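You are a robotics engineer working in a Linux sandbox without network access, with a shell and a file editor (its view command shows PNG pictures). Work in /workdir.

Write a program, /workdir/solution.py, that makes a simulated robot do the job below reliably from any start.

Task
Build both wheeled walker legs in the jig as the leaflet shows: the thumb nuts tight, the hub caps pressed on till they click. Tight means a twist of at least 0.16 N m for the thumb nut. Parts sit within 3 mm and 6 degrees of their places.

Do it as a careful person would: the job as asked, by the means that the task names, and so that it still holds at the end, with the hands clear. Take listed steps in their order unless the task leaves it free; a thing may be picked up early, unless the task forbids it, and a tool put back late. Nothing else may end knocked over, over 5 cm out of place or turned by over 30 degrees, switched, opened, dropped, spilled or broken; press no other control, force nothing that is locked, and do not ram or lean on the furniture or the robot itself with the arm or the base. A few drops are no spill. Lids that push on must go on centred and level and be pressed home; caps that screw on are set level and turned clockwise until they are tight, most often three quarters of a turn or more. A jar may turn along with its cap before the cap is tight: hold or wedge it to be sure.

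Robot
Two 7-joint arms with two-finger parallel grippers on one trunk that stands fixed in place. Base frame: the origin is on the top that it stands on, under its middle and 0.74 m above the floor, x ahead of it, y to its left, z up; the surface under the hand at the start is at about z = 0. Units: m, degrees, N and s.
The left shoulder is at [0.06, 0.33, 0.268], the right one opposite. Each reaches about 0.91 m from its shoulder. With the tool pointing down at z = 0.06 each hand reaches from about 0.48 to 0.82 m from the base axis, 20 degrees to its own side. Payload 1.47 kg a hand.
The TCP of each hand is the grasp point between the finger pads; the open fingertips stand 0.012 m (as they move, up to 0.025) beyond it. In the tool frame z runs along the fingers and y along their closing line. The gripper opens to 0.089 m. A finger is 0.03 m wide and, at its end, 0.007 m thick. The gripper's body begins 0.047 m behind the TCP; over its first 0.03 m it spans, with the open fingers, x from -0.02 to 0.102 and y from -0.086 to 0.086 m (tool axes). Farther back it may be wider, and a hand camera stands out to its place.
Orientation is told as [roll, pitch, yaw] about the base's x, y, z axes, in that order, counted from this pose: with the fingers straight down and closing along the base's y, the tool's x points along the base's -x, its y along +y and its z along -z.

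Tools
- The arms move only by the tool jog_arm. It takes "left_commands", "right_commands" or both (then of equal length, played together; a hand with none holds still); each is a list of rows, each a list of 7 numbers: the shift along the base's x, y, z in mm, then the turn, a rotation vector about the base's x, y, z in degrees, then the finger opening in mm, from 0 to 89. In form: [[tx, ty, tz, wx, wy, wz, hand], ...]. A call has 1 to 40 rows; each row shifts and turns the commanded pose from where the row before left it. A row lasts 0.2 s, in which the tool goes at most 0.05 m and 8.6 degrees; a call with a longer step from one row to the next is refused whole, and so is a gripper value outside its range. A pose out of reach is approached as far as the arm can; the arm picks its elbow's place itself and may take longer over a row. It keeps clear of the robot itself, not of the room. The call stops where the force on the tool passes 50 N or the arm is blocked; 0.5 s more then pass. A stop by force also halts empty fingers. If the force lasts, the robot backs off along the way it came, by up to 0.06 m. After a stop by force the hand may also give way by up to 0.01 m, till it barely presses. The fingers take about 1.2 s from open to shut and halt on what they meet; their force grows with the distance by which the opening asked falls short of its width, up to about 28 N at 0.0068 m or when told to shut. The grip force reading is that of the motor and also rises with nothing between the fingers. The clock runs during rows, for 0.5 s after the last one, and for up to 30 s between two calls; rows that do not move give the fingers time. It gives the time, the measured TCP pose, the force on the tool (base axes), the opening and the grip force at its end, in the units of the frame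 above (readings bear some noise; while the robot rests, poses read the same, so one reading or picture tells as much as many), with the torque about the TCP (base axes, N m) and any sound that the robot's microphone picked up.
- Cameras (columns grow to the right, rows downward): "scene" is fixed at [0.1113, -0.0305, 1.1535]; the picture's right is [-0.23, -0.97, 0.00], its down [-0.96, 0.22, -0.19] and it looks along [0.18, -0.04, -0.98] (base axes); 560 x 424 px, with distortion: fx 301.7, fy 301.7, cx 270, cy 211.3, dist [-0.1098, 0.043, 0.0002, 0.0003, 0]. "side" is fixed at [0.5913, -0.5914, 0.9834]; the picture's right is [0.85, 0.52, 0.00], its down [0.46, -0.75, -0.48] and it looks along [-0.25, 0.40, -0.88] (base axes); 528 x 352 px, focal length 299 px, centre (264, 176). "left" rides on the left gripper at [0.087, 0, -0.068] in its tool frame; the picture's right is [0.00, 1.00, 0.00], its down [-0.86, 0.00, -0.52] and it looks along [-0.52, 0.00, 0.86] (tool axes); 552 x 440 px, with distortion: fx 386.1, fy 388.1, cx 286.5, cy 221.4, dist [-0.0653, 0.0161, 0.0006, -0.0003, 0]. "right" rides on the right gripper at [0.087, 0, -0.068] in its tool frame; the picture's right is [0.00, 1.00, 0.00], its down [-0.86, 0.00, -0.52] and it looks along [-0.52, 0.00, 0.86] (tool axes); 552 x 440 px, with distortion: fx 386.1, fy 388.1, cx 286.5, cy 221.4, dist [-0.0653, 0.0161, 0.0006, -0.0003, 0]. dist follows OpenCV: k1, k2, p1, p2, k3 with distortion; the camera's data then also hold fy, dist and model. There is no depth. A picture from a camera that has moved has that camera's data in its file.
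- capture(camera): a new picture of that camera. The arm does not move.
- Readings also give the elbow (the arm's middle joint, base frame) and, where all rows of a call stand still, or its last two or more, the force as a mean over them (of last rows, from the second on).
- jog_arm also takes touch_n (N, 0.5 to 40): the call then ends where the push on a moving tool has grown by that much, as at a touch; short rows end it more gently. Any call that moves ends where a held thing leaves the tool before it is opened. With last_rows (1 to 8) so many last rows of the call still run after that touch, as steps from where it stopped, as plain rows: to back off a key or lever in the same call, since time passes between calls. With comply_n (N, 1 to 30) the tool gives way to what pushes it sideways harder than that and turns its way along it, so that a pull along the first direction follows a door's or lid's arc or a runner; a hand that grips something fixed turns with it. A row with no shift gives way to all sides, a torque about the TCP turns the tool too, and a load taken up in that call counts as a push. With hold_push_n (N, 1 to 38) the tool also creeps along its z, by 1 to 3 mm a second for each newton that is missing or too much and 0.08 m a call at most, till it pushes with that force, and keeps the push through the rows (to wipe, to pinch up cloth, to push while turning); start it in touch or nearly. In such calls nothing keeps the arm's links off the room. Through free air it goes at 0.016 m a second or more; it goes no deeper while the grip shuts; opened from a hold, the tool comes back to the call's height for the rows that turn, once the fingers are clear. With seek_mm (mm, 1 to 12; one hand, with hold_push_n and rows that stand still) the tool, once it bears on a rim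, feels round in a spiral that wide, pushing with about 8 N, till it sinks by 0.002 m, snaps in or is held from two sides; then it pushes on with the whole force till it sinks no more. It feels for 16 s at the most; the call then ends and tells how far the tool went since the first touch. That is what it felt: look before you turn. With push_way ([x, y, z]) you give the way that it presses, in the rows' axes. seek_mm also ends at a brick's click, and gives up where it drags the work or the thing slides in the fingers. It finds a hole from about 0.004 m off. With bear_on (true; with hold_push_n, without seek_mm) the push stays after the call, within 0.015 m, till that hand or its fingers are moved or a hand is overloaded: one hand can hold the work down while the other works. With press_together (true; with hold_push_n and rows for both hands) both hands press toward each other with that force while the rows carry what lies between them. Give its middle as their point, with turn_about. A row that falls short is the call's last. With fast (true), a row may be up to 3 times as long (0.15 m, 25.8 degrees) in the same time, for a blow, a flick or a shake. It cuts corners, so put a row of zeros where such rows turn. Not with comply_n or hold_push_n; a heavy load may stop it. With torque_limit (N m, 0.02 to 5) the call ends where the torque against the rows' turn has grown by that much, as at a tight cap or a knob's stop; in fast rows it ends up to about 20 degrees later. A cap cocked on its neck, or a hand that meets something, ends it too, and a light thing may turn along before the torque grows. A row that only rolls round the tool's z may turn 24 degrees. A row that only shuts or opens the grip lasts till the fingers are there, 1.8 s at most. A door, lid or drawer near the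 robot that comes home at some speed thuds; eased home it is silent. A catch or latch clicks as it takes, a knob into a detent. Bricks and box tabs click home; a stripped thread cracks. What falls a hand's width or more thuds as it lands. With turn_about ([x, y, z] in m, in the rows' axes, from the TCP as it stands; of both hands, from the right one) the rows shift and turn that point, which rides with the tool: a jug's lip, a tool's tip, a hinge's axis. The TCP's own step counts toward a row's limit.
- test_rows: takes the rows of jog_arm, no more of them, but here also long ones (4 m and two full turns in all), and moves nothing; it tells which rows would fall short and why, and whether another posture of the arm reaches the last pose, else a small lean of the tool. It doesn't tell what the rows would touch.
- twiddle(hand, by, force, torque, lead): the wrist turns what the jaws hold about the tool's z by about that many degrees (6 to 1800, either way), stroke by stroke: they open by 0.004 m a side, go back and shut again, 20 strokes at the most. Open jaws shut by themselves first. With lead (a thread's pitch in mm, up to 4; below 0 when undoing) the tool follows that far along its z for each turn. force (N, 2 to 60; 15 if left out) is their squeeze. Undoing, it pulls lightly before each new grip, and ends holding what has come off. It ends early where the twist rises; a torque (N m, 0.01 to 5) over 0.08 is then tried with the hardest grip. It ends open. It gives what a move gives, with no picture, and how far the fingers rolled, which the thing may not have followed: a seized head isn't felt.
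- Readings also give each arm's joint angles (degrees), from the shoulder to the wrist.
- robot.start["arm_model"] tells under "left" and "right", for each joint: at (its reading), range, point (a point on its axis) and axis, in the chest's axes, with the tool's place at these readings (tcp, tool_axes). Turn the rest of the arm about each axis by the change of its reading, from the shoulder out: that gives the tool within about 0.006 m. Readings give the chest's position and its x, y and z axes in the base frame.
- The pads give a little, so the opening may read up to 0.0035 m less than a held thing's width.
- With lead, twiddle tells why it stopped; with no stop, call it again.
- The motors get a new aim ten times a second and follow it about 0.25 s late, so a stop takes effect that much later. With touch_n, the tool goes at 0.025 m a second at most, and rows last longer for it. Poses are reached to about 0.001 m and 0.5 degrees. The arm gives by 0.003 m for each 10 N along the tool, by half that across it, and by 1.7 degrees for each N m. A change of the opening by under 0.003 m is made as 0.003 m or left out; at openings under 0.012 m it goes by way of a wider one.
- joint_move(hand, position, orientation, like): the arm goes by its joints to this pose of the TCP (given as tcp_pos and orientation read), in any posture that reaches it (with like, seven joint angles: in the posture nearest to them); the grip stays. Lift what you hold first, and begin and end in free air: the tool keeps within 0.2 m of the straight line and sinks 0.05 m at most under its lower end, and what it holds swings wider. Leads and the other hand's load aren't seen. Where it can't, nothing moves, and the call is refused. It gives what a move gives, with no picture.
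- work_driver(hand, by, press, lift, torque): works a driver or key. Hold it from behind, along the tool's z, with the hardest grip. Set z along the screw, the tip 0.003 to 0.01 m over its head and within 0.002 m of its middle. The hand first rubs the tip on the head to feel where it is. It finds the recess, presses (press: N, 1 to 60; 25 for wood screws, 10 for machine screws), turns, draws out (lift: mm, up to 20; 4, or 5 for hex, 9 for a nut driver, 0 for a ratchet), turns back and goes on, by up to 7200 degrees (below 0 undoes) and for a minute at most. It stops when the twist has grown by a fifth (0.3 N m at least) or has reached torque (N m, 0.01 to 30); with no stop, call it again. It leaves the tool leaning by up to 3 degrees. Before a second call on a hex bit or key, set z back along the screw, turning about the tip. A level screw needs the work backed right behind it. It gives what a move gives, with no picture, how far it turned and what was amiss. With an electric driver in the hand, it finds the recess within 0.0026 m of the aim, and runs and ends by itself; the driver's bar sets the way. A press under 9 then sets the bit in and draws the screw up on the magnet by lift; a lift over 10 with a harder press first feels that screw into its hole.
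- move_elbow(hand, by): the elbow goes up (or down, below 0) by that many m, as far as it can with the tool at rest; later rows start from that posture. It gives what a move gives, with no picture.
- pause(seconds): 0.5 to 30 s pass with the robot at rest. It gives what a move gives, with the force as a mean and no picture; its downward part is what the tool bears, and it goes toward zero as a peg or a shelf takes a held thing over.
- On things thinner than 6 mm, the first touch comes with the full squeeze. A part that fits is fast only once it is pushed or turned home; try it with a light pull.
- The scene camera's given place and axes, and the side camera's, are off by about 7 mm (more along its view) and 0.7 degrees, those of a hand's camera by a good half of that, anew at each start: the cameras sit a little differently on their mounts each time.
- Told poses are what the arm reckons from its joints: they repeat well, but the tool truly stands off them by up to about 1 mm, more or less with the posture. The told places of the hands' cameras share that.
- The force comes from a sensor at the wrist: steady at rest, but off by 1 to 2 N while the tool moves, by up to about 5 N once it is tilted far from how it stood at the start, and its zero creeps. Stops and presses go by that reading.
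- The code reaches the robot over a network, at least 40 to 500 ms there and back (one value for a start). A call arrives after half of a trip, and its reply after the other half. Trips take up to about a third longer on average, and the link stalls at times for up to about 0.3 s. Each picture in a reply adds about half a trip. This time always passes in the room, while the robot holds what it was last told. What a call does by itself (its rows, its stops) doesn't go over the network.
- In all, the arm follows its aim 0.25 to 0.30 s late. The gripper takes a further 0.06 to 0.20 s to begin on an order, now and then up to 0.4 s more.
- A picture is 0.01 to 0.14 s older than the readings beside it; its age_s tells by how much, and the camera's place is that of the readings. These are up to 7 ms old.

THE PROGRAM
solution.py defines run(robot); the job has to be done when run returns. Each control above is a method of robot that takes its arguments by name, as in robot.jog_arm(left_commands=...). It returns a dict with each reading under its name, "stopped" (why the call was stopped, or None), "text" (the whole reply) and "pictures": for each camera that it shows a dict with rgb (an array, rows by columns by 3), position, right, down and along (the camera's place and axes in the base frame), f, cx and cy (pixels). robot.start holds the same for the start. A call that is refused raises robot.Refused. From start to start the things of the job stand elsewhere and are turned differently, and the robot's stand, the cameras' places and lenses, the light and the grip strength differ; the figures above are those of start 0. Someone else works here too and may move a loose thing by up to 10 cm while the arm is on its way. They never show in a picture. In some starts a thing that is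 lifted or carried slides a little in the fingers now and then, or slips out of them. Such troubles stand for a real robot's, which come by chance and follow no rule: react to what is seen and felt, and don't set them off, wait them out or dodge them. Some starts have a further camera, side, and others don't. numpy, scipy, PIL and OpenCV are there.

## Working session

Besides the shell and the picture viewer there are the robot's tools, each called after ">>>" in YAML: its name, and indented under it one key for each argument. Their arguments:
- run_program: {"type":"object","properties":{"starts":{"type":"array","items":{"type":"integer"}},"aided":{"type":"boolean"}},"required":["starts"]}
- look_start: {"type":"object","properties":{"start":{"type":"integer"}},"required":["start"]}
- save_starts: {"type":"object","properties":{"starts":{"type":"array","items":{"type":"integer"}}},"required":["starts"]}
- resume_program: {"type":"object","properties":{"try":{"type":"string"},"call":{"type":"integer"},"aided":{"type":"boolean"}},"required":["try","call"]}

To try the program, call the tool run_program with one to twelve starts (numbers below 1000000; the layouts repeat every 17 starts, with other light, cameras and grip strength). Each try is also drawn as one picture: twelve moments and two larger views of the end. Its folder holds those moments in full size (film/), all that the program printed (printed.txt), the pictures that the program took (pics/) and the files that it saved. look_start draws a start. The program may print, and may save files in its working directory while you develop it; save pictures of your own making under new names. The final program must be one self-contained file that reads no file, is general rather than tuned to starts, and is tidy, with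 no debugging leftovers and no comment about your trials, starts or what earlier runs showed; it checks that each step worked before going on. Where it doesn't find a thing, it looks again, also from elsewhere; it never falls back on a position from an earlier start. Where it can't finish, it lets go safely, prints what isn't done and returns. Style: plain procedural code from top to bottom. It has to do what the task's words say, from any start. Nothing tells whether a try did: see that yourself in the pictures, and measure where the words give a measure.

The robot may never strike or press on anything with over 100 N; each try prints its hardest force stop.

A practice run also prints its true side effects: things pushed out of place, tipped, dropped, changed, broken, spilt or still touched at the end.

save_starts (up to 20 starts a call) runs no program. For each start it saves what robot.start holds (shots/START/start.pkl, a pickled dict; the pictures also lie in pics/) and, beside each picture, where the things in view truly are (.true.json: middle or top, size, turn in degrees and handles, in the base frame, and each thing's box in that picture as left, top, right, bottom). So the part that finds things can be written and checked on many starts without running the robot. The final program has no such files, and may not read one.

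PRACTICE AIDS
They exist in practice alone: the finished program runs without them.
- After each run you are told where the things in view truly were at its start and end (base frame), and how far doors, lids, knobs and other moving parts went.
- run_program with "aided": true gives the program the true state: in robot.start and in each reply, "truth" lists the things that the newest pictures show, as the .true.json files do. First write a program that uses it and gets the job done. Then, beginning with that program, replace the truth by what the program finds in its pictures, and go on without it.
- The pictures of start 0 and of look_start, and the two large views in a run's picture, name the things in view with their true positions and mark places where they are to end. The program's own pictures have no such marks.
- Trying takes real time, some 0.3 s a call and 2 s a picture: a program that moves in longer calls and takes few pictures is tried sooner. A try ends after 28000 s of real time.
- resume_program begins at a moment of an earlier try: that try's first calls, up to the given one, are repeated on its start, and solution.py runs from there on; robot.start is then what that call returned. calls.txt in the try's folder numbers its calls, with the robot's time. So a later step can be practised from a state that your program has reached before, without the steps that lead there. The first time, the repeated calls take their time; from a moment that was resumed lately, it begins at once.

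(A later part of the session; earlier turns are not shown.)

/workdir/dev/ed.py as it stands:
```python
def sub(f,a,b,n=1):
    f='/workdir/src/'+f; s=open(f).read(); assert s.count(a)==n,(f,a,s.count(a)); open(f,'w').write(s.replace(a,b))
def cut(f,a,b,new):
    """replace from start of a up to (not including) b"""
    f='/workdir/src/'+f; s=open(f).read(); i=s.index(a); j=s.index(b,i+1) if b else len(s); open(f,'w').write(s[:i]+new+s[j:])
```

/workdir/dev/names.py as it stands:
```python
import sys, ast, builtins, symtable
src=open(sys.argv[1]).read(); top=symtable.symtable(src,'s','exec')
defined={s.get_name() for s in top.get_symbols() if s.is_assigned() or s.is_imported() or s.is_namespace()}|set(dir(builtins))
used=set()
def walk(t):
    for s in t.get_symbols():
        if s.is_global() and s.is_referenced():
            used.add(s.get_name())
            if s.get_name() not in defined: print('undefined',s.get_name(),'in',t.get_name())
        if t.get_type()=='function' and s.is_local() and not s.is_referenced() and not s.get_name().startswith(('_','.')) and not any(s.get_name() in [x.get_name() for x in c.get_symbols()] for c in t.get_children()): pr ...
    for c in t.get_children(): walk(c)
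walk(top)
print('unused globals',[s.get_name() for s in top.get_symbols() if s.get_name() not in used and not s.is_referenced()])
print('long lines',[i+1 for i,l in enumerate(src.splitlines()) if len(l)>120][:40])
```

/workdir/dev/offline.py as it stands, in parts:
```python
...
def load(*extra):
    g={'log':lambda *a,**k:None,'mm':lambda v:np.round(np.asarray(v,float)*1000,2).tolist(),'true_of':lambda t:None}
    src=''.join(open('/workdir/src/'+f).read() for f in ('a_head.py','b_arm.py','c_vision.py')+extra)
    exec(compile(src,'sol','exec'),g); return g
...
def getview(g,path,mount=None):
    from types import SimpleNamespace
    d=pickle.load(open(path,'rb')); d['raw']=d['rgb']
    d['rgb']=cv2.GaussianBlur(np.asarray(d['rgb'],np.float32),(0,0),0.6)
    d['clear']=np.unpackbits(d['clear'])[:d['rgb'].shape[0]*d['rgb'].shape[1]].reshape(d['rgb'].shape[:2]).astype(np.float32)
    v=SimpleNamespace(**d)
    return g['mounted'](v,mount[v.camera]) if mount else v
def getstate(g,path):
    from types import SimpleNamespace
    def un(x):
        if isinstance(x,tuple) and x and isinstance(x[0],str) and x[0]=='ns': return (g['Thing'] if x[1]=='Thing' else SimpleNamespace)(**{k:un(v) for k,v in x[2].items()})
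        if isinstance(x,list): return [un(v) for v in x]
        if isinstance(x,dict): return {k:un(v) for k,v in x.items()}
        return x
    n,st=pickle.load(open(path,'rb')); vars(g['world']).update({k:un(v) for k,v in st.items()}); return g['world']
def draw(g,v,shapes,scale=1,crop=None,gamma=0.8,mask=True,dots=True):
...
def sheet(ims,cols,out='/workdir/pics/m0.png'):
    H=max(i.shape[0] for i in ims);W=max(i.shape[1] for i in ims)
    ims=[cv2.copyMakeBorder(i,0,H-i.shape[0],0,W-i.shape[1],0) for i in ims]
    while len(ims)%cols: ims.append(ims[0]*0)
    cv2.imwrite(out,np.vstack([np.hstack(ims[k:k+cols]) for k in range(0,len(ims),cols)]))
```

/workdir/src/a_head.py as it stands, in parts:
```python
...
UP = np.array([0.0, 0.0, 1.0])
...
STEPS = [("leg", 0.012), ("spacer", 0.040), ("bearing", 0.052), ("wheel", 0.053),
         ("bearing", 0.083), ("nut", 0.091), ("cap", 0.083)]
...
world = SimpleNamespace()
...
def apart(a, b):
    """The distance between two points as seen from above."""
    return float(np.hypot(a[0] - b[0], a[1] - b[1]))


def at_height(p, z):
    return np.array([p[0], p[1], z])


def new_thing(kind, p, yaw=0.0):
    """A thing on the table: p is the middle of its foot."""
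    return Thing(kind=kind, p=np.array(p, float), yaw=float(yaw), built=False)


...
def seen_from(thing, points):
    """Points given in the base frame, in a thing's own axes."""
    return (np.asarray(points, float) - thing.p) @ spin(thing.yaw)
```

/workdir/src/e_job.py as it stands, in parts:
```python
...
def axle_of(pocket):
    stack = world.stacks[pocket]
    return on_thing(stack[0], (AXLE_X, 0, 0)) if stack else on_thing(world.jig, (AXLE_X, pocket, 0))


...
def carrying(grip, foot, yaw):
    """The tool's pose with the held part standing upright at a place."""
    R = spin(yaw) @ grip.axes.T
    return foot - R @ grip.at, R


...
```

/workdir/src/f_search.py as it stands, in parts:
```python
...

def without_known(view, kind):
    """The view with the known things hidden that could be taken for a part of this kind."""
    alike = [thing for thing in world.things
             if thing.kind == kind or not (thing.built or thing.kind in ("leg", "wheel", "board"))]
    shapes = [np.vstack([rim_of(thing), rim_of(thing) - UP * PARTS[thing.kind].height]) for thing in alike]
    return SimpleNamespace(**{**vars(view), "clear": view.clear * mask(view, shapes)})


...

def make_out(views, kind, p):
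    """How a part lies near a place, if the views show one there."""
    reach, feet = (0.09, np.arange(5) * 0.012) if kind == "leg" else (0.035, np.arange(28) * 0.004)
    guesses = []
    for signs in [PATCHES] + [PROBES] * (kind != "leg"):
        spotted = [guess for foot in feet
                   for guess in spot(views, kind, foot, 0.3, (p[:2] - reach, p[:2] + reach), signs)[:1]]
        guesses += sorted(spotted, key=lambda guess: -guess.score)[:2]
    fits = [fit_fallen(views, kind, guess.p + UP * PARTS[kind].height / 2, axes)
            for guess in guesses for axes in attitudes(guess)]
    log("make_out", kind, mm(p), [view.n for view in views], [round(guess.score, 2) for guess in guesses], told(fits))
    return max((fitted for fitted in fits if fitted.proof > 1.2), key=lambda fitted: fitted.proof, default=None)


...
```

```bash
cd /workdir; cat src/e_job.py | sed -n 440,820p; cat dev/t_pick.py
```

```text
# ---------------------------------------------------------------- putting a part in its place

def clicked():
    return "snap" in world.heard or "click" in world.heard


def press(hand, p, R, least, most):
    """Pushes straight down until the tool is at a pose and pushes with least, or it clicks, or the push reaches most.

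    The loaded arm gives way sideways, which each step takes out. It ends unloaded and tells how far above the pose.
    """
    zero, aim, twisted, sank = force_on(hand), tcp(hand), STILL, 0.0
    for _ in range(32):
        here, push = tcp(hand), force_on(hand) - zero
        above = here[2] - p[2]
        log("   press", mm(here - p), np.round(push, 1), np.round(twist_to(hand, R), 1), width_of(hand))
        if push[2] > most or above < -0.004 or (above < 0.0008 and push[2] >= least) or clicked():
            break
        shift, twist = 0.8 * (p - here + 0.00015 * push), 0.6 * twist_to(hand, R)
        shift[2] = -0.002 - min(0.0001 * max(push[2], 0) + min(sank, max(above, 0)), 0.0003 * (most - push[2]))
        if move_by(hand, shift, twist, 0.002):
            return above
        aim, twisted, sank = aim + shift, twisted + twist, max(here[2] - tcp(hand)[2], 0)
    if push[2] > 3:
        move_by(hand, here - aim, -twisted, 0.003)
    return above


def roll_room(hand, way, most, p):
    """How far the tool can roll at a place close by, clockwise for way 1 and anticlockwise for way -1."""
    path = list(solve_joints(hand, p, axes_of(hand), joints_of(hand))[0])
    for angle in range(10, most + 1, 10):
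        q, found = solve_joints(hand, p, spin(-way * angle) @ axes_of(hand), path[-1], 6)
        if not found[0]:
            break
        path.append(q[0])
    gap, slack = arm_gap(hand, path, [joints_of(OTHER[hand])]), slack_of(np.array(path), 6)
    free = (gap > min(gap[0] - 0.001, 0.008)) & (slack > min(slack[0] - 1, 5))
    return 10 * (int(np.cumprod(free).sum()) - 1)


def wring_down(hand, p):
    """Works a tight part down its axle to a height by twisting it to and fro in a hard grip, under a light push."""
    world.opening[hand] = 0.0
    for _ in range(12):
        here = tcp(hand)
        if here[2] < p[2]:
            break
        ahead, back = (min(roll_room(hand, way, 50, at_height(here, p[2])), 45) for way in (1, -1))
        swings = (rolls(-ahead - back) + rolls(ahead + back)) * (1 if here[2] < p[2] + 0.010 else 2)
        jog(hand, [((p - here) * [0.5, 0.5, 0], STILL)] + rolls(ahead) + swings + rolls(-ahead), hold_push_n=9)
        log("   wrung", mm(tcp(hand) - p), force_on(hand), world.now[hand + "_wrist_torque"], width_of(hand))
        if here[2] - tcp(hand)[2] < 0.001:
            break


def press_home(hand, thing, R):
    """Presses a part down with the fingertips, which straddle the axle; tells how far above its seat it ends."""
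    part, opening = PARTS[thing.kind], 0.0 if thing.kind == "cap" else STRADDLE
    p = thing.p + UP * (part.height + tip_depth(opening))
    glide(hand, at_height(tcp(hand), p[2] + 0.036), R)
    set_fingers(hand, opening)
    if width_of(hand) > opening + 0.004:
        let_go(hand, thing.kind)
        return 0.036
    glide(hand, p + UP * 0.032, R, step=0.003)
    lower(hand, p[2] - 0.004, 0.002, 3)
    return press(hand, p, R, 42 if thing.kind == "cap" else 12, 42)


def in_place(hand, thing):
    """Lifts the hand off a part and tells whether that sits where it should, seen if need be from other sides."""
    glide(hand, at_height(tcp(hand), AXLE_TOP + 0.055))
    world.opening[hand] = 0.089
    glide(hand, at_height(tcp(hand), HOVER))
    for way, most in ((1, 0), (1, 60), (-1, 120)):
        if most:
            jog(hand, rolls(way * roll_room(hand, way, most, tcp(hand))))
        seen = refine([look(hand, close=True)], thing, LOOKS[thing.kind][:None if thing.kind == "leg" else 1])
        log(thing.kind, "in place?", mm(seen.p - thing.p), round(seen.yaw - thing.yaw, 2), f"m{seen.match:.2f} s{seen.seen:.2f}", true_of(thing))
        if seen.match > 0.45 and apart(seen.p, thing.p) < 0.003 and abs(seen.yaw - thing.yaw) < 2:
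            if thing.kind == "leg":
                thing.p, thing.yaw = seen.p, seen.yaw
            return True
    return False


def lay_leg(grip, pocket, seat):
    """Lays the held leg between the blocks of a pocket, whose lead-ins centre it; tells whether it lies there."""
    hand, leg, yaw = grip.hand, grip.thing, world.jig.yaw
    foot = on_thing(world.jig, (0, pocket, seat))
    for _ in range(4):
        glide(hand, *carrying(grip, foot + UP * 0.05, yaw))
        now = fit_held(look(hand, close=True), grip)
        log("   held", mm(now.at - grip.at), round(now.match, 2), np.round(Rotation.from_matrix(now.axes @ grip.axes.T).as_rotvec(degrees=True), 2))
        if now.match < 0.6:
            break
        grip.at, grip.axes = now.at * [1, 0, 1], now.axes
        for over in (0.028, 0.018):
            glide(hand, *carrying(grip, foot + UP * over, yaw), step=0.008)
        lower(hand, tcp(hand)[2] - 0.021, 0.001, 4)
        log("leg down", mm(foot_of(grip) - foot), force_on(hand), world.now[hand + "_wrist_torque"], world.now[hand + "_orientation"])
        if foot_of(grip)[2] < seat + 0.0125:
            let_go(hand, "leg")
            leg.p, leg.yaw = foot, yaw
            now = fit_held(look(hand, close=True), grip_on(leg, hand, tcp(hand), axes_of(hand)))
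            higher_end = foot_of(now)[2] + 0.135 * abs(axes_of(hand)[2] @ now.axes[:, 0])
            log("   released", mm(foot_of(now) - foot), mm(higher_end - seat), round(now.match, 2), true_of(new_thing("leg", foot)))
            if now.match > 0.6 and higher_end < seat + 0.005:
                return in_place(hand, leg) or recover("leg", foot)
            squeeze(hand, "leg")
            world.grip = grip
    return put_aside(grip)


def find_axle(views, pocket):
    """The foot of the leg under an axle, from what shows of the axle and of the last part on it."""
    leg, top = world.stacks[pocket][0], world.stacks[pocket][-1]
    above = UP * (top.p[2] - leg.p[2])
    shapes = [(corners + above, tint) for corners, tint in LOOKS[top.kind][:1] if top is not leg]
    if top.kind == "nut":
        shapes += [(corners + above, tint) for corners, tint in LOOKS["nut"][1:]]
    else:
        shaft = lathe((0.004, above[2] + PARTS[top.kind].height), (0.004, AXLE_TOP - 0.0015), (0.0029, AXLE_TOP))
        shapes += [(shaft, None), (circle(0.0029, AXLE_TOP), None)]
    return refine(views, new_thing("axle", axle_of(pocket)), shapes, reaches=(6, 3, 2, 2), rise_spread=0.0005)


def over_axle(grip, pocket, seat):
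    """Brings the held part just over an axle's tip and gives the tool's pose with it seated.

    Gives None where the part has slid in the fingers or the axle does not show.
    """
    hand, kind = grip.hand, grip.thing.kind
    top = axle_of(pocket) + UP * AXLE_TOP
    p, R = carrying(grip, top + UP * 0.022, grip.yaw)
    views = []
    for back in (grip.backing, 0.0)[:1 if kind in ("wheel", "cap") else 2]:
        glide(hand, p - R[:, 0] * back, R)
        views.append(look(hand, close=True))
    if has_slid(views[-1], grip):
        return None
    axle = find_axle(views, pocket)
    log("axle", mm(R.T @ (axle.p - axle_of(pocket))), f"m{axle.match:.2f} s{axle.seen:.2f}", mm(axle.p))
    if axle.match < 0.35 or apart(axle.p, top) > 0.005:
        return None
    for over in (0.016, 0.009, 0.005):
        p, R = carrying(grip, at_height(axle.p, top[2] + over), grip.yaw)
        glide(hand, p, R, step=0.015 if over > 0.01 else 0.004)
    log("   approach", mm(tcp(hand) - p), np.round(twist_to(hand, R), 2))
    return carrying(grip, at_height(axle.p, seat), grip.yaw)


def twist_on(hand):
    return float(world.now[hand + "_wrist_torque"][2])


def wind_back(hand, p, most):
    """Opens the fingers from the nut and rolls back, to stand upright at p."""
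    set_fingers(hand, PARTS["nut"].width + 0.009)
    upright = np.degrees(np.cross(axes_of(hand)[:, 2], -UP))
    jog(hand, [((p - tcp(hand)) / 3, upright / 3)] * 3 + rolls(-roll_room(hand, -1, most, p)))


def tighten(hand, p):
    """Turns a snug nut on with the hardest grip until it is tight or the fingers slip; gives the greatest twist."""
    wind_back(hand, p, 110)
    zero, peak = twist_on(hand), 0.0
    set_fingers(hand, 0.0)
    for step in range(roll_room(hand, 1, 110, p) // 5 if holds(hand, "nut") else 0):
        jog(hand, [(STILL, -UP * 2.5)] * 2)
        twist = twist_on(hand) - zero
        peak = max(peak, twist)
        log("   tighten", f"twist {twist:.2f}", zero, mm(tcp(hand) - p), force_on(hand), width_of(hand), world.now[hand + "_finger_force"])
        if peak > TIGHT + 0.04 or (peak > TIGHT and twist < peak - 0.03) or (step > 3 and peak < 0.04):
            break
    return peak


def screw_down(hand, p):
    """Turns the nut in the fingers down its thread stroke by stroke, gripping anew at p; tells whether it got tight."""
    tries = 0
    for _ in range(40):
        ahead = roll_room(hand, 1, 320, p)
        snug = jog(hand, [(-UP * 0.0015, STILL)] + rolls(ahead), torque_limit=0.1)
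        log("   stroke", ahead, bool(snug), mm(tcp(hand) - p), force_on(hand), world.now[hand + "_wrist_torque"], width_of(hand), joints_of(hand))
        while snug and tries < 6:
            twist, tries = tighten(hand, p), tries + 1
            if twist > TIGHT:
                return True
            snug = twist > 0.1
        wind_back(hand, p, 320)
        squeeze(hand, "nut")
        if tries == 6 or not holds(hand, "nut"):
            break
    return False


def enter(grip, pocket, seat):
    """Starts the held part on an axle's tip and gives the tool's pose with it seated, or None if it does not go on."""
    hand, kind, tip = grip.hand, grip.thing.kind, axle_of(pocket)[2] + AXLE_TOP
    for _ in range(4):
        foot = foot_of(grip)
        seated = carrying(grip, at_height(foot, seat), grip.yaw) if foot[2] < tip else over_axle(grip, pocket, seat)
        if seated is None:
            break
        on_tip = seated[0] + UP * (tip - seat)
        lower(hand, min(on_tip[2] - 0.010, tcp(hand)[2]), 0.001, 3)
        log("entered", mm(foot_of(grip) - at_height(seated[0] + seated[1] @ grip.at, 0)), force_on(hand))
        if kind in ROLLING:
            wring_down(hand, on_tip - UP * STARTED[kind])
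        if tcp(hand)[2] < on_tip[2] - STARTED[kind]:
            return seated
        glide(hand, tcp(hand) + UP * 0.022)
    return None


def thread(grip, pocket, seat):
    """Puts the held part on an axle and brings it home; tells whether it is there."""
    hand, thing, kind, under = grip.hand, grip.thing, grip.thing.kind, world.stacks[pocket][-1]
    world.heard = ""
    seated = enter(grip, pocket, seat)
    if seated is None:
        return put_aside(grip)
    (p, R), world.grip = seated, None
    thing.p = at_height(p + R @ grip.at, seat)
    if kind == "nut":
        tight = screw_down(hand, at_height(thing.p, p[2]))
        let_go(hand, kind)
        if not (in_place(hand, thing) and tight):
            raise Stuck("a nut does not get tight")
        return True
    if kind == "bearing":
        wring_down(hand, p + UP * (max(under.p[2] + PARTS[under.kind].height - PARTS[kind].hold - seat, 0) + 0.002))
    else:
        if tcp(hand)[2] > p[2] + 0.012:
            glide(hand, p + UP * 0.008, R, step=0.004, touch_n=5)
        lower(hand, p[2] - 0.002, 0.001, 4)
    home = kind in ("spacer", "wheel") and tcp(hand)[2] < p[2] + 0.0012
    log("let go", mm(tcp(hand) - p), force_on(hand))
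    let_go(hand, kind)
    for _ in range(2):
        if not home:
            above = press_home(hand, thing, R)
            home = clicked() if kind == "cap" else abs(above) < 0.003
            log("pressed", mm(above), world.heard)
    if not (in_place(hand, thing) and home):
        raise Stuck(f"a {kind} does not go home")
    return True


# ---------------------------------------------------------------- the job

def next_plan(kind, seat, pocket):
    """Which thing to take next for a step; if it is only to be put aside, also the hands that are to fit it later."""
    if not loose(kind):
        for view in survey([kind], [], near=world.lost_at.get(kind)):
            notice(view)
    if not loose(kind):
        recover(kind, world.lost_at.get(kind, world.jig.p))
    for thing in filter(on_axle, loose(kind)):
        if plan := cheapest(plan_fitting(plain_grip(thing, hand), pocket, seat) for hand in HANDS):
            plan.thing, plan.opening, plan.p = thing, PARTS[kind].width + SPARE, plan.p + thing.p - plan.foot
            return plan, None
    if kind == "wheel":
        wheel = wheels_to_come()[list(world.stacks).index(pocket)]
        for thing in world.things:
            if not thing.built and thing.kind not in ("board", "wheel") and shaded(thing, wheel):
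                for tilts in ((0,), TILTS):
                    plan = cheapest(plan_grasp(thing, others(thing), hand, tilts) for hand in HANDS)
                    if plan:
                        return plan, HANDS
    fitting = {hand: plan_fitting(plain_grip(loose(kind)[0], hand), pocket, seat) for hand in HANDS}
    able = [hand for hand in HANDS if fitting[hand]]
    if not able:
        raise Stuck(f"neither hand can bring a {kind} to its place")
    for tilts in ((0,), TILTS):
        plans = list(filter(None, (plan_grasp(thing, others(thing), hand, tilts)
                                   for thing in loose(kind) for hand in HANDS)))
        for plan in plans:
            plan.cost += 8 * apart(plan.thing.p, axle_of(pocket))
            plan.cost += fitting[plan.hand].cost if plan.hand in able else 40
        if plans:
            plan = cheapest(plans)
            return plan, able if tilts == TILTS or plan.hand not in able else None
    raise Stuck(f"no {kind} is within reach")


def bring(grip, pocket, seat):
    """Carries the held part to the jig and fits it; tells whether it is in its place."""
    if on_axle(grip.thing):
        grip.yaw, grip.backing = grip.thing.yaw, 0.0
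        return thread(grip, pocket, seat)
    for _ in range(3):
        plan = plan_fitting(grip, pocket, seat)
        if plan and travel(plan, ROLLING.get(grip.thing.kind, 0)):
            grip.yaw, grip.backing = plan.yaw, plan.backing
            return (lay_leg if grip.thing.kind == "leg" else thread)(grip, pocket, seat)
    return put_aside(grip)


def start_afresh():
    world.barred, world.visited = {hand: [] for hand in HANDS}, {hand: [] for hand in HANDS}


def build_step(kind, seat, pocket):
    """Fits one part, and tries again where it was moved, slipped or did not go on."""
    start_afresh()
    for _ in range(14):
        plan, takers = next_plan(kind, seat, pocket)
        try:
            grip = take(plan) and world.grip
            if grip and (put_aside(grip, takers) if takers else bring(grip, pocket, seat)):
                grip.thing.built = True
                world.stacks[pocket].append(grip.thing)
                world.things.append(grip.thing)
                return
        except Dropped:
            recover(plan.thing.kind, give_up_grip())
        rise(plan.hand)
    raise Stuck(f"a {kind} could not be fitted")


def get_ready():
    """Finds the jig, how the cameras sit on the hands, the leaflet and the parts."""
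    start_afresh()
    first = {camera: make_view(picture, camera) for camera, picture in world.now["pictures"].items()}
    world.jig = find_jig(list(first.values()))
    world.leaflet = new_thing("leaflet", on_thing(world.jig, (0.17, 0, 0)))
    world.leaflet.half_width = 0.30
    views = tour("left") + tour("right")
    calibrate(views)
    views = [mounted(view, world.mount[view.camera]) for view in [first[hand] for hand in HANDS] + views]
    find_leaflet()
    for view in views:
        notice(view)
    for view in survey(list(PARTS), views):
        notice(view)


def clear_away():
    """Sets down what is still held and takes both hands clear."""
    if world.grip:
        hand, kind = world.grip.hand, world.grip.thing.kind
        try:
            put_aside(world.grip)
        except (Stuck, Dropped, world.robot.Refused):
            world.grip = None
            lower(hand, 0.02, 0.004, 3)
            let_go(hand, kind)
    for hand in HANDS:
        rise(hand)
        set_fingers(hand, 0.089)
        p = at_height(tcp(hand), HOVER + 0.08)
        q, found = solve_joints(hand, p, axes_of(hand), joints_of(hand))
        if found[0] and arm_gap(hand, q, [joints_of(OTHER[hand])])[0] > 0.015:
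            rise(hand, p[2])


def run(robot):
    world.robot, world.now, world.heard, world.grip = robot, robot.start, "", None
    world.rng, world.things, world.lost_at = np.random.default_rng(0), [], {}
    world.stacks = {POCKET_Y: [], -POCKET_Y: []}
    world.opening, world.mount = dict.fromkeys(HANDS, 0.089), dict.fromkeys(HANDS, np.zeros(6))
    todo = [(kind, seat, pocket) for kind, seat in STEPS for pocket in world.stacks]
    try:
        get_ready()
        while todo:
            build_step(*todo[0])
            todo.pop(0)
        print("Both walker legs are built.")
    except (Stuck, robot.Refused) as why:
        rest = ", ".join(f"{'left' if pocket > 0 else 'right'} {kind}" for kind, _, pocket in todo)
        print(f"Not finished: {why}. Still to be fitted: {rest}.")
    clear_away()
import os; os.environ['OMP_NUM_THREADS']='1'
from offline import *
CASES={'A':(107,'nut',[143,146,149],(137,-84)),'B':(103,'spacer',[358,361,364],(427,-332)),'C':(104,'leg',[198,201,204],(347,-292)),
 'D':(109,'cap',[215,218,222],(570,270)),'E':(109,'cap',[278,282,286],(660,230)),'F':(110,'cap',[175,179,183],(630,240)),'G':(111,'cap',[253,256,260],(550,320)),'H':(113,'cap',[301,305,308],(190,260))}
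def case(c):
    s,kind,ns,p=CASES[c]; d=f'/workdir/runs/021_start{s}/'
    g=load('d_find.py','f_search.py','e_job.py'); g['told']=lambda f:''
    w=getstate(g,d+'state_0.pkl'); V=[getview(g,d+f'view_{n:04d}.pkl') for n in ns]
    w.now=V[-1].now; w.grip=None; w.opening={h:0.089 for h in g['HANDS']}; g['start_afresh']()
    f=f'/tmp/fallen_{c}.pkl'
    if not os.path.exists(f):
        r=g['make_out'](V,kind,np.array([*p,0])/1000); pickle.dump((r.middle,r.axes),open(f,'wb'))
    m,a=pickle.load(open(f,'rb')); fallen=g['Thing'](kind=kind,middle=m,axes=a)
    keep=[t['centre'] for t in V[-1].truth if NAME.get(t['name'])==kind and t['tilt']<3]
    L=g['loose'](kind); w.things.remove(min(L,key=lambda t:g['apart'](t.p,m)))
    return g,w,fallen
if __name__=='__main__':
  for c in sys.argv[1:] or CASES:
    g,w,f=case(c); kind=f.kind
    ways=sorted(g['leg_rightings'](f) if kind=='leg' else g['round_rightings'](f),key=lambda w:w.penalty)
    print(c,kind,g['mm'](f.middle),np.round(f.axes[:,2],2),'jig',w.jig.p,'leaflet',w.leaflet.p,len(ways))
    for spare in (0.013,0.007):
        op=g['PARTS'][kind].width+spare
        poses=g['roomy']([(x.p,x.R,x.penalty) for x in ways],op,w.things,least=0.0005)
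        print('  spare',spare,'roomy',len(poses),[round(p[2],1) for p in poses[:12]])
        for h in g['HANDS']:
            pl=g['plan_holding'](None,h,op,poses)
            if pl: print('    ',h,round(pl.cost,1),np.round(pl.R[2],2),pl.joints.round(),'now',g['joints_of'](h).round(),'way',g['find_way'](h,pl.joints,()) is not None)
```

```bash
cd /workdir; grep -n -A22 "^def footprints" src/*.py | cut -d- -f3- | head -60; grep -n -A16 "^def table_gap" src/*.py | cut -d- -f3-; grep -n -A14 "^def support" src/*.py | cut -d- -f3-; grep -n -A8 "^def part_balls" src/*.py | cut -d- -f3-; ls runs/023_start1 | head; ls runs/022_start1 | grep state; grep -n "make_out" runs/023_start1/log.txt
```

```text
src/b_arm.py:145:def footprints(things):
    """Rows of x, y, yaw, half length, half width, corner radius and top for what stands on the table."""
    jig = world.jig
    rows = [(*jig.p[:2], jig.yaw, *PLATE[:2], 0, PLATE[2])]
    rows += [(*on_thing(jig, (x, y, 0))[:2], jig.yaw, 0.024, 0.028, 0, 0.026)
             for x in (-0.123, 0.123) for y in (-POCKET_Y, POCKET_Y)]
    for thing in things:
        x, y, z = thing.p
        if thing.kind == "board":
            rows.append((x, y, thing.yaw, 0.085, 0.0275, 0, 0.012))
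            rows += [(*on_thing(thing, (k * PEG_PITCH, 0, 0))[:2], 0, 0, 0, 0.004, 0.026) for k in (-1, 0, 1)]
        elif thing.kind == "leg":
            rows.append((x, y, thing.yaw, 0.135, 0.016, 0, z + 0.028))
            rows.append((*on_thing(thing, (AXLE_X, 0, 0))[:2], 0, 0, 0, 0.004, z + AXLE_TOP))
        else:
            rows.append((x, y, 0, 0, 0, PARTS[thing.kind].radius, z + PARTS[thing.kind].height))
    return np.array(rows)


def table_gap(centres, radii, prints):
    """For each set of balls, the least gap to the footprints."""
    dx, dy = centres[..., 0, None] - prints[:, 0], centres[..., 1, None] - prints[:, 1]
    c, s = np.cos(np.radians(prints[:, 2])), np.sin(np.radians(prints[:, 2]))
src/b_arm.py:164:def table_gap(centres, radii, prints):
    """For each set of balls, the least gap to the footprints."""
    dx, dy = centres[..., 0, None] - prints[:, 0], centres[..., 1, None] - prints[:, 1]
    c, s = np.cos(np.radians(prints[:, 2])), np.sin(np.radians(prints[:, 2]))
    u, v = np.abs(c * dx + s * dy) - prints[:, 3], np.abs(c * dy - s * dx) - prints[:, 4]
    aside = np.hypot(np.maximum(u, 0), np.maximum(v, 0)) + np.minimum(np.maximum(u, v), 0) - prints[:, 5]
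    over = centres[..., 2, None] - prints[:, 6]
    gap = np.hypot(np.maximum(aside, 0), np.maximum(over, 0)) + np.minimum(np.maximum(aside, over), 0)
    return (gap.min(-1) - radii).min(-1)


def arm_gap(hand, joints, others=(), aloft=False):
    """For each posture, the least gap to the room, to itself and to the other arm in the given postures.

    With aloft its load counts too, and the whole hand has to stay above all that stands on the table.
    """
    centres, radii, link = arm_balls(hand, joints, with_load=aloft)
src/d_find.py:183:def support(p):
    """The height of the table, or of the jig or a board, at a place."""
    on_board = any((np.abs(seen_from(board, p)[:2]) < (0.085, 0.0275)).all() for board in loose("board"))
    return PLATE[2] if on_board or over_jig(p) else 0.0


def strays(view, kind):
    """Small things of a kind that lie anywhere and are not known yet."""
    known = [thing.p + UP * PARTS[thing.kind].height / 2 for thing in world.things
             if thing.kind not in ("board", "leg") and (thing.built or thing.kind != "wheel")]
    found = []
    for foot in (PLATE[2], 0.0):
        for thing in sightings(view, kind, foot):
            middle = thing.p + UP * PARTS[kind].height / 2
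            ray = (middle - view.p) / np.linalg.norm(middle - view.p)
src/b_arm.py:98:def part_balls(kind):
    """A part as balls in its own axes."""
    if kind == "leg":
        return np.array(chain((-0.12, 0, 0.014), (0.12, 0, 0.014), 0.018)
                        + chain((AXLE_X, 0, 0.04), (AXLE_X, 0, 0.085), 0.008))
    if kind == "wheel":
        return np.array([(*p, 0.016) for p in circle(0.0465, 0.016, 16)] + [(0, 0, 0.02, 0.02)])
    return np.array([(0, 0, PARTS[kind].height / 2, PARTS[kind].radius)])

calls.txt
film
film.png
log.txt
pics
printed.txt
solution.py
view_0004.pkl
view_0008.pkl
view_0012.pkl
state_0.pkl
19:[155 t294 r431] make_out spacer [274.05, 12.23, 107.11] [149, 152, 155] [0.81, 0.78, 0.59, 0.56] [284.4, 12.2, 20.8] lean 89 proof 2.2 | [300.0, 13.7, 22.9] lean 56 proof 0.9 | [302.3, 16.3, 29.4] lean 118 proof 0.5 || true [0.275, 0.012] z[0.04, 0.052] tilt 0 yaw -135.0
```

```bash
cd /workdir/dev; export OMP_NUM_THREADS=1
python3 - <<'E'
from ed import *
f='../src/f_search.py'
sub(f,'''def make_out(views, kind, p):''','''def buried(p):
    """Whether a point lies inside a leg."""
    return any((np.abs(seen_from(leg, p - UP * 0.014)) < (0.135, 0.012, 0.012)).all()
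               for leg in world.things if leg.kind == "leg")


def make_out(views, kind, p):''')
sub(f,'''        guesses += sorted(spotted, key=lambda guess: -guess.score)[:2]
''','''        guesses += sorted(spotted, key=lambda guess: -guess.score)[:2]
    guesses += [new_thing(kind, at_height(axle_of(pocket), seat)) for pocket in world.stacks for name, seat in STEPS
                if name == kind == "spacer" and apart(axle_of(pocket), p) < reach]
''')
sub(f,'''[round(guess.score, 2) for guess in guesses], ''','')
sub(f,'''    return max((fitted for fitted in fits if fitted.proof > 1.2), key=lambda fitted: fitted.proof, default=None)''','''    fits = [fitted for fitted in fits if fitted.proof > 1.2 and not buried(fitted.middle)]
    return max(fits, key=lambda fitted: fitted.proof, default=None)''')
E
grep -n -A4 "^def seen_from" ../src/*.py; grep -n "STEPS" ../src/a_head.py; grep -n -A14 "^def told" ../src/z_dev.py; sed -n 1,30p ../runs/023_start1/log.txt | cut -c1-220; cat offline.py | head -50
```

```text
../src/a_head.py:98:def seen_from(thing, points):
../src/a_head.py-99-    """Points given in the base frame, in a thing's own axes."""
../src/a_head.py-100-    return (np.asarray(points, float) - thing.p) @ spin(thing.yaw)
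../src/a_head.py-101-
../src/a_head.py-102-
44:STEPS = [("leg", 0.012), ("spacer", 0.040), ("bearing", 0.052), ("wheel", 0.053),
56:def told(fits):
57-    shown, out = [], []
58-    for f in sorted(fits, key=lambda f: -f.proof):
59-        if f.proof > 0 and len(shown) < 3 and not any(f.axes[:, 2] @ u > 0.9 for u in shown):
60-            shown.append(f.axes[:, 2])
61-            out.append(f"{np.round(f.middle * 1000, 1).tolist()} lean {np.degrees(np.arccos(np.clip(f.axes[2, 2], -1, 1))):.0f} proof {f.proof:.1f}")
62-            best = shown and len(shown) == 1 and f or best
63-    return ' | '.join(out) + (f" || {true_of(new_thing(best.kind, best.middle))}" if out else '')
64-
65-
66-def plain(x):
67-    if isinstance(x, SimpleNamespace):
68-        return ('ns', type(x).__name__, {k: plain(v) for k, v in vars(x).items()})
69-    if isinstance(x, list):
70-        return [plain(v) for v in x]
[63 t111 r155] calibrated [389.72, -60.2] [389.84, -60.17] 0.01 0.97 14
[66 t120 r166] leaflet [583.1, -60.53, 0.0] 0.0 1.0 0.82
[93 t181 r255] ===== STEP 0
[99 t195 r275] leg right high [397.44, -220.11, -0.0] 2.55 low [-0.22, 0.28, -0.0] m1.00 s0.80 both [-0.19, 0.24, 0.02] m0.97 true [0.397, -0.22] z[0.0, 0.09] tilt 0 yaw -88.0
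[104 t204 r287] gripped 0.0247 27.2 at [10.5, -0.0, 30.34] seen [0.16, -0.05, -0.21] 1.0
[109 t212 r301]    held [0.11, -0.03, -0.23] 1.0 [ 0.   -0.05  0.  ]
[112 t221 r312] leg down [0.63, 0.33, 0.27] [0.1 0.3 0.1] [-0.04, -0.22, 0.01] [0.0, 0.4, -179.8]
[115 t224 r318]    released [0.72, 0.35, 0.37] 1.17 0.98 true [0.39, 0.012] z[0.012, 0.102] tilt 0 yaw -90.0
[119 t229 r326] leg in place? [-0.15, 0.1, -0.0] 0.21 m1.00 s0.80 true [0.39, 0.012] z[0.012, 0.102] tilt 0 yaw -90.0
[119 t229 r326] ===== STEP 1
[125 t243 r347] spacer left high [443.33, 303.85, 20.0] -0.0 low [-0.2, -0.16, 0.0] m0.85 s1.00 both [0.4, -0.11, 0.81] m0.93 true [0.443, 0.304] z[0.02, 0.032] tilt 0 yaw -90.0
[130 t250 r358] gripped 0.0161 18.2 at [-0.5, -0.0, 28.49] seen [0.3, -0.07, -0.0] 0.73
[133 t259 r372] OFF right [ 42.  -2. -31. 116.  -1.  66. -65.] [ 21.8  -1.9 -11.  116.   -0.3  65.7 -65.7] None
[140 t268 r392]    held [-0.0, 0.1, 0.0] 0.62
[140 t268 r392] axle [-0.18, -0.13, 0.37] m0.87 s1.00 [274.44, 11.61, 11.63]
[143 t272 r398]    approach [-0.19, 0.72, 0.01] [-0.1 -0.   0. ]
[143 t272 r398] ===== LET GO EARLY spacer [274.25, 12.38, 107.01]
[144 t274 r400] DROPPED spacer [274.05, 12.23, 107.11]
[155 t294 r431] make_out spacer [274.05, 12.23, 107.11] [149, 152, 155] [0.81, 0.78, 0.59, 0.56] [284.4, 12.2, 20.8] lean 89 proof 2.2 | [300.0, 13.7, 22.9] lean 56 proof 0.9 | [302.3, 16.3, 29.4] lean 118 proof 0.5 || t
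[155 t294 r431] pick up None
[155 t294 r431] CRASH ^^^^^^^^^^^^^^^^^^^^^^^^^
  File "solution.py", line 1689, in recover
    if pick_up(fallen):
       ~~~~~~~^^^^^^^^
  File "solution.py", line 1640, in pick_up
    raise Stuck(f"a fallen {fallen.kind} lies where no hand can take it")
<run_path>.Stuck: a fallen spacer lies where no hand can take it

[155 t294 r431] END
import pickle, sys, json, time, numpy as np, cv2
np.set_printoptions(precision=3,suppress=True,linewidth=200)
def load(*extra):
    g={'log':lambda *a,**k:None,'mm':lambda v:np.round(np.asarray(v,float)*1000,2).tolist(),'true_of':lambda t:None}
    src=''.join(open('/workdir/src/'+f).read() for f in ('a_head.py','b_arm.py','c_vision.py')+extra)
    exec(compile(src,'sol','exec'),g); return g
def start(s): return pickle.load(open(f'/workdir/shots/{s}/start.pkl','rb'))
def truth(s): return json.load(open(f'/workdir/shots/{s}/pics/000_scene.true.json'))['things']
def init(g,now,jig=(0.39,-0.06)):
    w=g['world']; w.now=now; w.rng=np.random.default_rng(0); w.heard=''
    w.opening={h:0.089 for h in g['HANDS']}; w.grip=None; w.lost_at={}; w.barred={'left':[],'right':[]}; w.visited={'left':[],'right':[]}; w.stacks={0.072:[],-0.072:[]}; w.mount={h:np.zeros(6) for h in g['HANDS']}
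    w.jig=g['new_thing']('jig',[*jig,0]); w.leaflet=g['new_thing']('leaflet',[jig[0]+0.17,jig[1],0]); w.leaflet.half_width=0.30; w.things=[]
    return w

JIGS={0:(.389,-.16),1:(.389,-.06),2:(.389,-.11),3:(.339,-.01),4:(.339,-.11),5:(.339,-.01),6:(.339,-.11),7:(.389,-.06),8:(.389,-.06),9:(.339,-.01),10:(.239,.09),11:(.339,-.01),12:(.389,-.16),13:(.339,-.06),14:(.389,-.06),15:(.389,-.16),16:(.389,-.06)}
NAME={'walker leg':'leg','spacer':'spacer','ball bearing':'bearing','walker wheel':'wheel','thumb nut':'nut','hub cap':'cap','left parts board':'board','right parts board':'board'}
def alltruth(s):
    import glob
    T={}
    for f in glob.glob(f'/workdir/shots/{s}/pics/*.true.json'):
        for t in json.load(open(f))['things']: T[(t['name'],tuple(t['centre']))]=t
    return list(T.values())
def setup(g,s):
    w=init(g,start(s),JIGS[s%17]); T=alltruth(s)
    L=[t for t in T if 'leaflet' in t['name']][0]
    w.leaflet=g['new_thing']('leaflet',[L['centre'][0]-0.0965,L['centre'][1],0],L['yaw']+90); w.leaflet.half_width=0.22
    w.things=[g['new_thing'](NAME[t['name']],[*t['centre'][:2],t['foot_top_z'][0]],t['yaw']+(90 if 'leg' in t['name'] else 0)) for t in T if t['name'] in NAME]
    if s%17==0 and sum(t.kind=='bearing' for t in w.things)<4:
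        b=[t for t in w.things if t.kind=='board' and t.p[1]>0][0]; w.things.append(g['new_thing']('bearing',max((g['on_thing'](b,(k*0.058,0,0.02)) for k in (-1,1)),key=lambda p:p[1])))
    if sum(t.kind=='board' for t in w.things)<2:
        b=[t for t in w.things if t.kind=='board'][0]; P=[t.p for t in w.things if t.kind in('bearing','spacer') and g['apart'](t.p,b.p)>0.1]
        d=P[0]-P[1]; w.things.append(g['new_thing']('board',np.mean(P,0)*[1,1,0],np.degrees(np.arctan2(d[1],d[0]))))
    return w

def getview(g,path,mount=None):
    from types import SimpleNamespace
    d=pickle.load(open(path,'rb')); d['raw']=d['rgb']
    d['rgb']=cv2.GaussianBlur(np.asarray(d['rgb'],np.float32),(0,0),0.6)
    d['clear']=np.unpackbits(d['clear'])[:d['rgb'].shape[0]*d['rgb'].shape[1]].reshape(d['rgb'].shape[:2]).astype(np.float32)
    v=SimpleNamespace(**d)
    return g['mounted'](v,mount[v.camera]) if mount else v
def getstate(g,path):
    from types import SimpleNamespace
    def un(x):
        if isinstance(x,tuple) and x and isinstance(x[0],str) and x[0]=='ns': return (g['Thing'] if x[1]=='Thing' else SimpleNamespace)(**{k:un(v) for k,v in x[2].items()})
        if isinstance(x,list): return [un(v) for v in x]
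        if isinstance(x,dict): return {k:un(v) for k,v in x.items()}
        return x
    n,st=pickle.load(open(path,'rb')); vars(g['world']).update({k:un(v) for k,v in st.items()}); return g['world']
def draw(g,v,shapes,scale=1,crop=None,gamma=0.8,mask=True,dots=True):
```

```bash
cd /workdir/dev; export OMP_NUM_THREADS=1
python3 - <<'E'
from ed import *
f='../src/f_search.py'
sub(f,'''    guesses += [new_thing(kind, at_height(axle_of(pocket), seat)) for pocket in world.stacks for name, seat in STEPS
                if name == kind == "spacer" and apart(axle_of(pocket), p) < reach]
''','''    if kind == "spacer":
        seats = [at_height(axle_of(pocket), dict(STEPS)[kind]) for pocket in world.stacks]
        guesses += [new_thing(kind, seat) for seat in seats if apart(seat, p) < reach]
''')
E
cat > t_sp.py <<'E'
from offline import *
g=load('d_find.py','f_search.py','e_job.py')
src=open('/workdir/src/z_dev.py').read(); i=src.index('def told'); exec(src[i:src.index('def plain')],g)
g['log']=lambda *a:print(*a)
w=getstate(g,'/workdir/runs/022_start1/state_0.pkl')
V=[getview(g,f'/workdir/runs/023_start1/view_{n:04d}.pkl') for n in (149,152,155)]
w.now=V[-1].now; w.grip=None
leg=min(g['loose']('leg'),key=lambda t:g['apart'](t.p,np.array([.397,-.22,0])))
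leg.p=np.array([.3896,.0118,.012]); leg.yaw=0.2; leg.built=True; w.stacks[0.072].append(leg)
w.things.remove(min(g['loose']('spacer'),key=lambda t:g['apart'](t.p,np.array([.443,.304,0]))))
r=g['make_out']([g['without_known'](v,'spacer') for v in V],'spacer',np.array([.274,.012,.107]))
print(r and (r.middle,r.axes[:,2],r.proof))
w.stacks[-0.072]+=[leg,leg]
print(r and g['standing'](r) and vars(g['standing'](r)))
sheet([draw(g,v,[],2,None) for v in V]) if 0 else None
E
time python3 t_sp.py; cat strip.py
```

```text
make_out spacer [274.0, 12.0, 107.0] [149, 152, 155] [275.1, 11.7, 46.0] lean 0 proof 2.8 | [284.2, 10.8, 21.5] lean 87 proof 1.1 | [274.6, 12.6, 44.6] lean 89 proof 0.9 || None
(array([0.275, 0.012, 0.046]), array([-0.,  0.,  1.]), np.float64(2.778715702170131))
{'kind': 'spacer', 'p': array([0.275, 0.012, 0.04 ]), 'yaw': 0.0, 'built': False}
"""Writes the final program: the sources without their log lines."""
import re,sys
s=''.join(open('/workdir/src/'+f).read() for f in ('a_head.py','b_arm.py','c_vision.py','d_find.py','f_search.py','e_job.py'))
s=''.join(l for l in s.splitlines(True) if not re.match(r'\s*log\(',l)).rstrip()+'\n'
out=sys.argv[1] if len(sys.argv)>1 else '/workdir/solution.py'
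open(out,'w').write(s); compile(s,out,'exec')
for k,l in enumerate(s.splitlines(),1):
    if len(l)>120: print('long',k,len(l),l[:70])
    if re.search(r'\b(mm|true_of|DEV)\b\s*[(.]',l): print('dev',k,l)
print(len(s.splitlines()),'lines')
real	0m3.021s
user	0m2.844s
sys	0m0.075s
```

```bash
cd /workdir; python3 dev/strip.py /tmp/final.py; python3 dev/names.py /tmp/final.py; python3 -m pyflakes /tmp/final.py 2>&1 | head; grep -n "#" /tmp/final.py | grep -v -- "# -----" | cut -c1-170
```

```text
long 1581 121     """The offsets and depths at which tilted fingertips that stay off
2060 lines
unused local axes in jacobian
unused local rolling in choose_posture
unused local centres in make_room
unused local radii in make_room
unused local their_radii in make_room
unused local moving in make_room
unused local y0 in box
unused local y1 in box
unused local z0 in box
unused local z1 in box
unused local inner in block
unused local sign in block
unused local a in block
unused local b in block
unused local sphere in arm_shapes
unused local half in finger_shapes
unused local tip in finger_shapes
unused local x in scene
unused local placed in scene
unused local tint in ring_probes
unused local scale in ring_probes
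unused local tint in border_probes
unused local scale in border_probes
unused local s in border_probes
unused local points in spot
unused local logs in spot
unused local plain in spot
unused local area in spot_jig
unused local kind in loose
unused local x in leg_agrees
unused local z in tour
unused local yaw in tour
unused local aside in tour
unused local moved in scene
unused local place in scene
unused local kind in without_known
unused local centre in fit_fallen
unused local turned in scene
unused local views in make_out
unused local p in make_out
unused local reach in make_out
unused local signs in make_out
unused local p in views_of
unused local height in views_of
unused local side in views_of
unused local thing in others
unused local least in roomy
unused local tilts in grasp_poses
unused local at in scene
unused local axes in scene
unused local penalty in plan_fitting
unused local penalty in put_aside
unused local gap in put_aside
unused local heading in round_rightings
unused globals ['TUBE', 'run']
long lines [1581]
python3.13: No module named pyflakes
22:# The jig and a leg, each about its middle, with x pointing away from the axle.
29:# The table's edges, from the middle of the jig, which is screwed to it; walls stand at all but the near one.
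32:# How many there are, radius, height, width at the grip, and how far over its foot the fingertips take it.
43:# The leaflet's steps, each with the height at which the part's foot ends.
47:# What is known of the robot and the room; filled in by run().
112:# Link, two ends and radius, for the right arm; the left one is its mirror image.
123:# The mast of the overhead camera, between the arms.
559:# Weights on the logarithms of red, green and blue.
593:# Each look is a list of convex shapes, with the tint that is stronger inside than outside.
793:# The height at which a thing is sought, its possible yaws, and pairs of points of which the first has more of a tint.
1128:# Like PROBES, for a part that may lie any way.
1138:# Like LOOKS, for a part that may lie any way, and with whether a shape shows only from above (1) or from below (-1).
```

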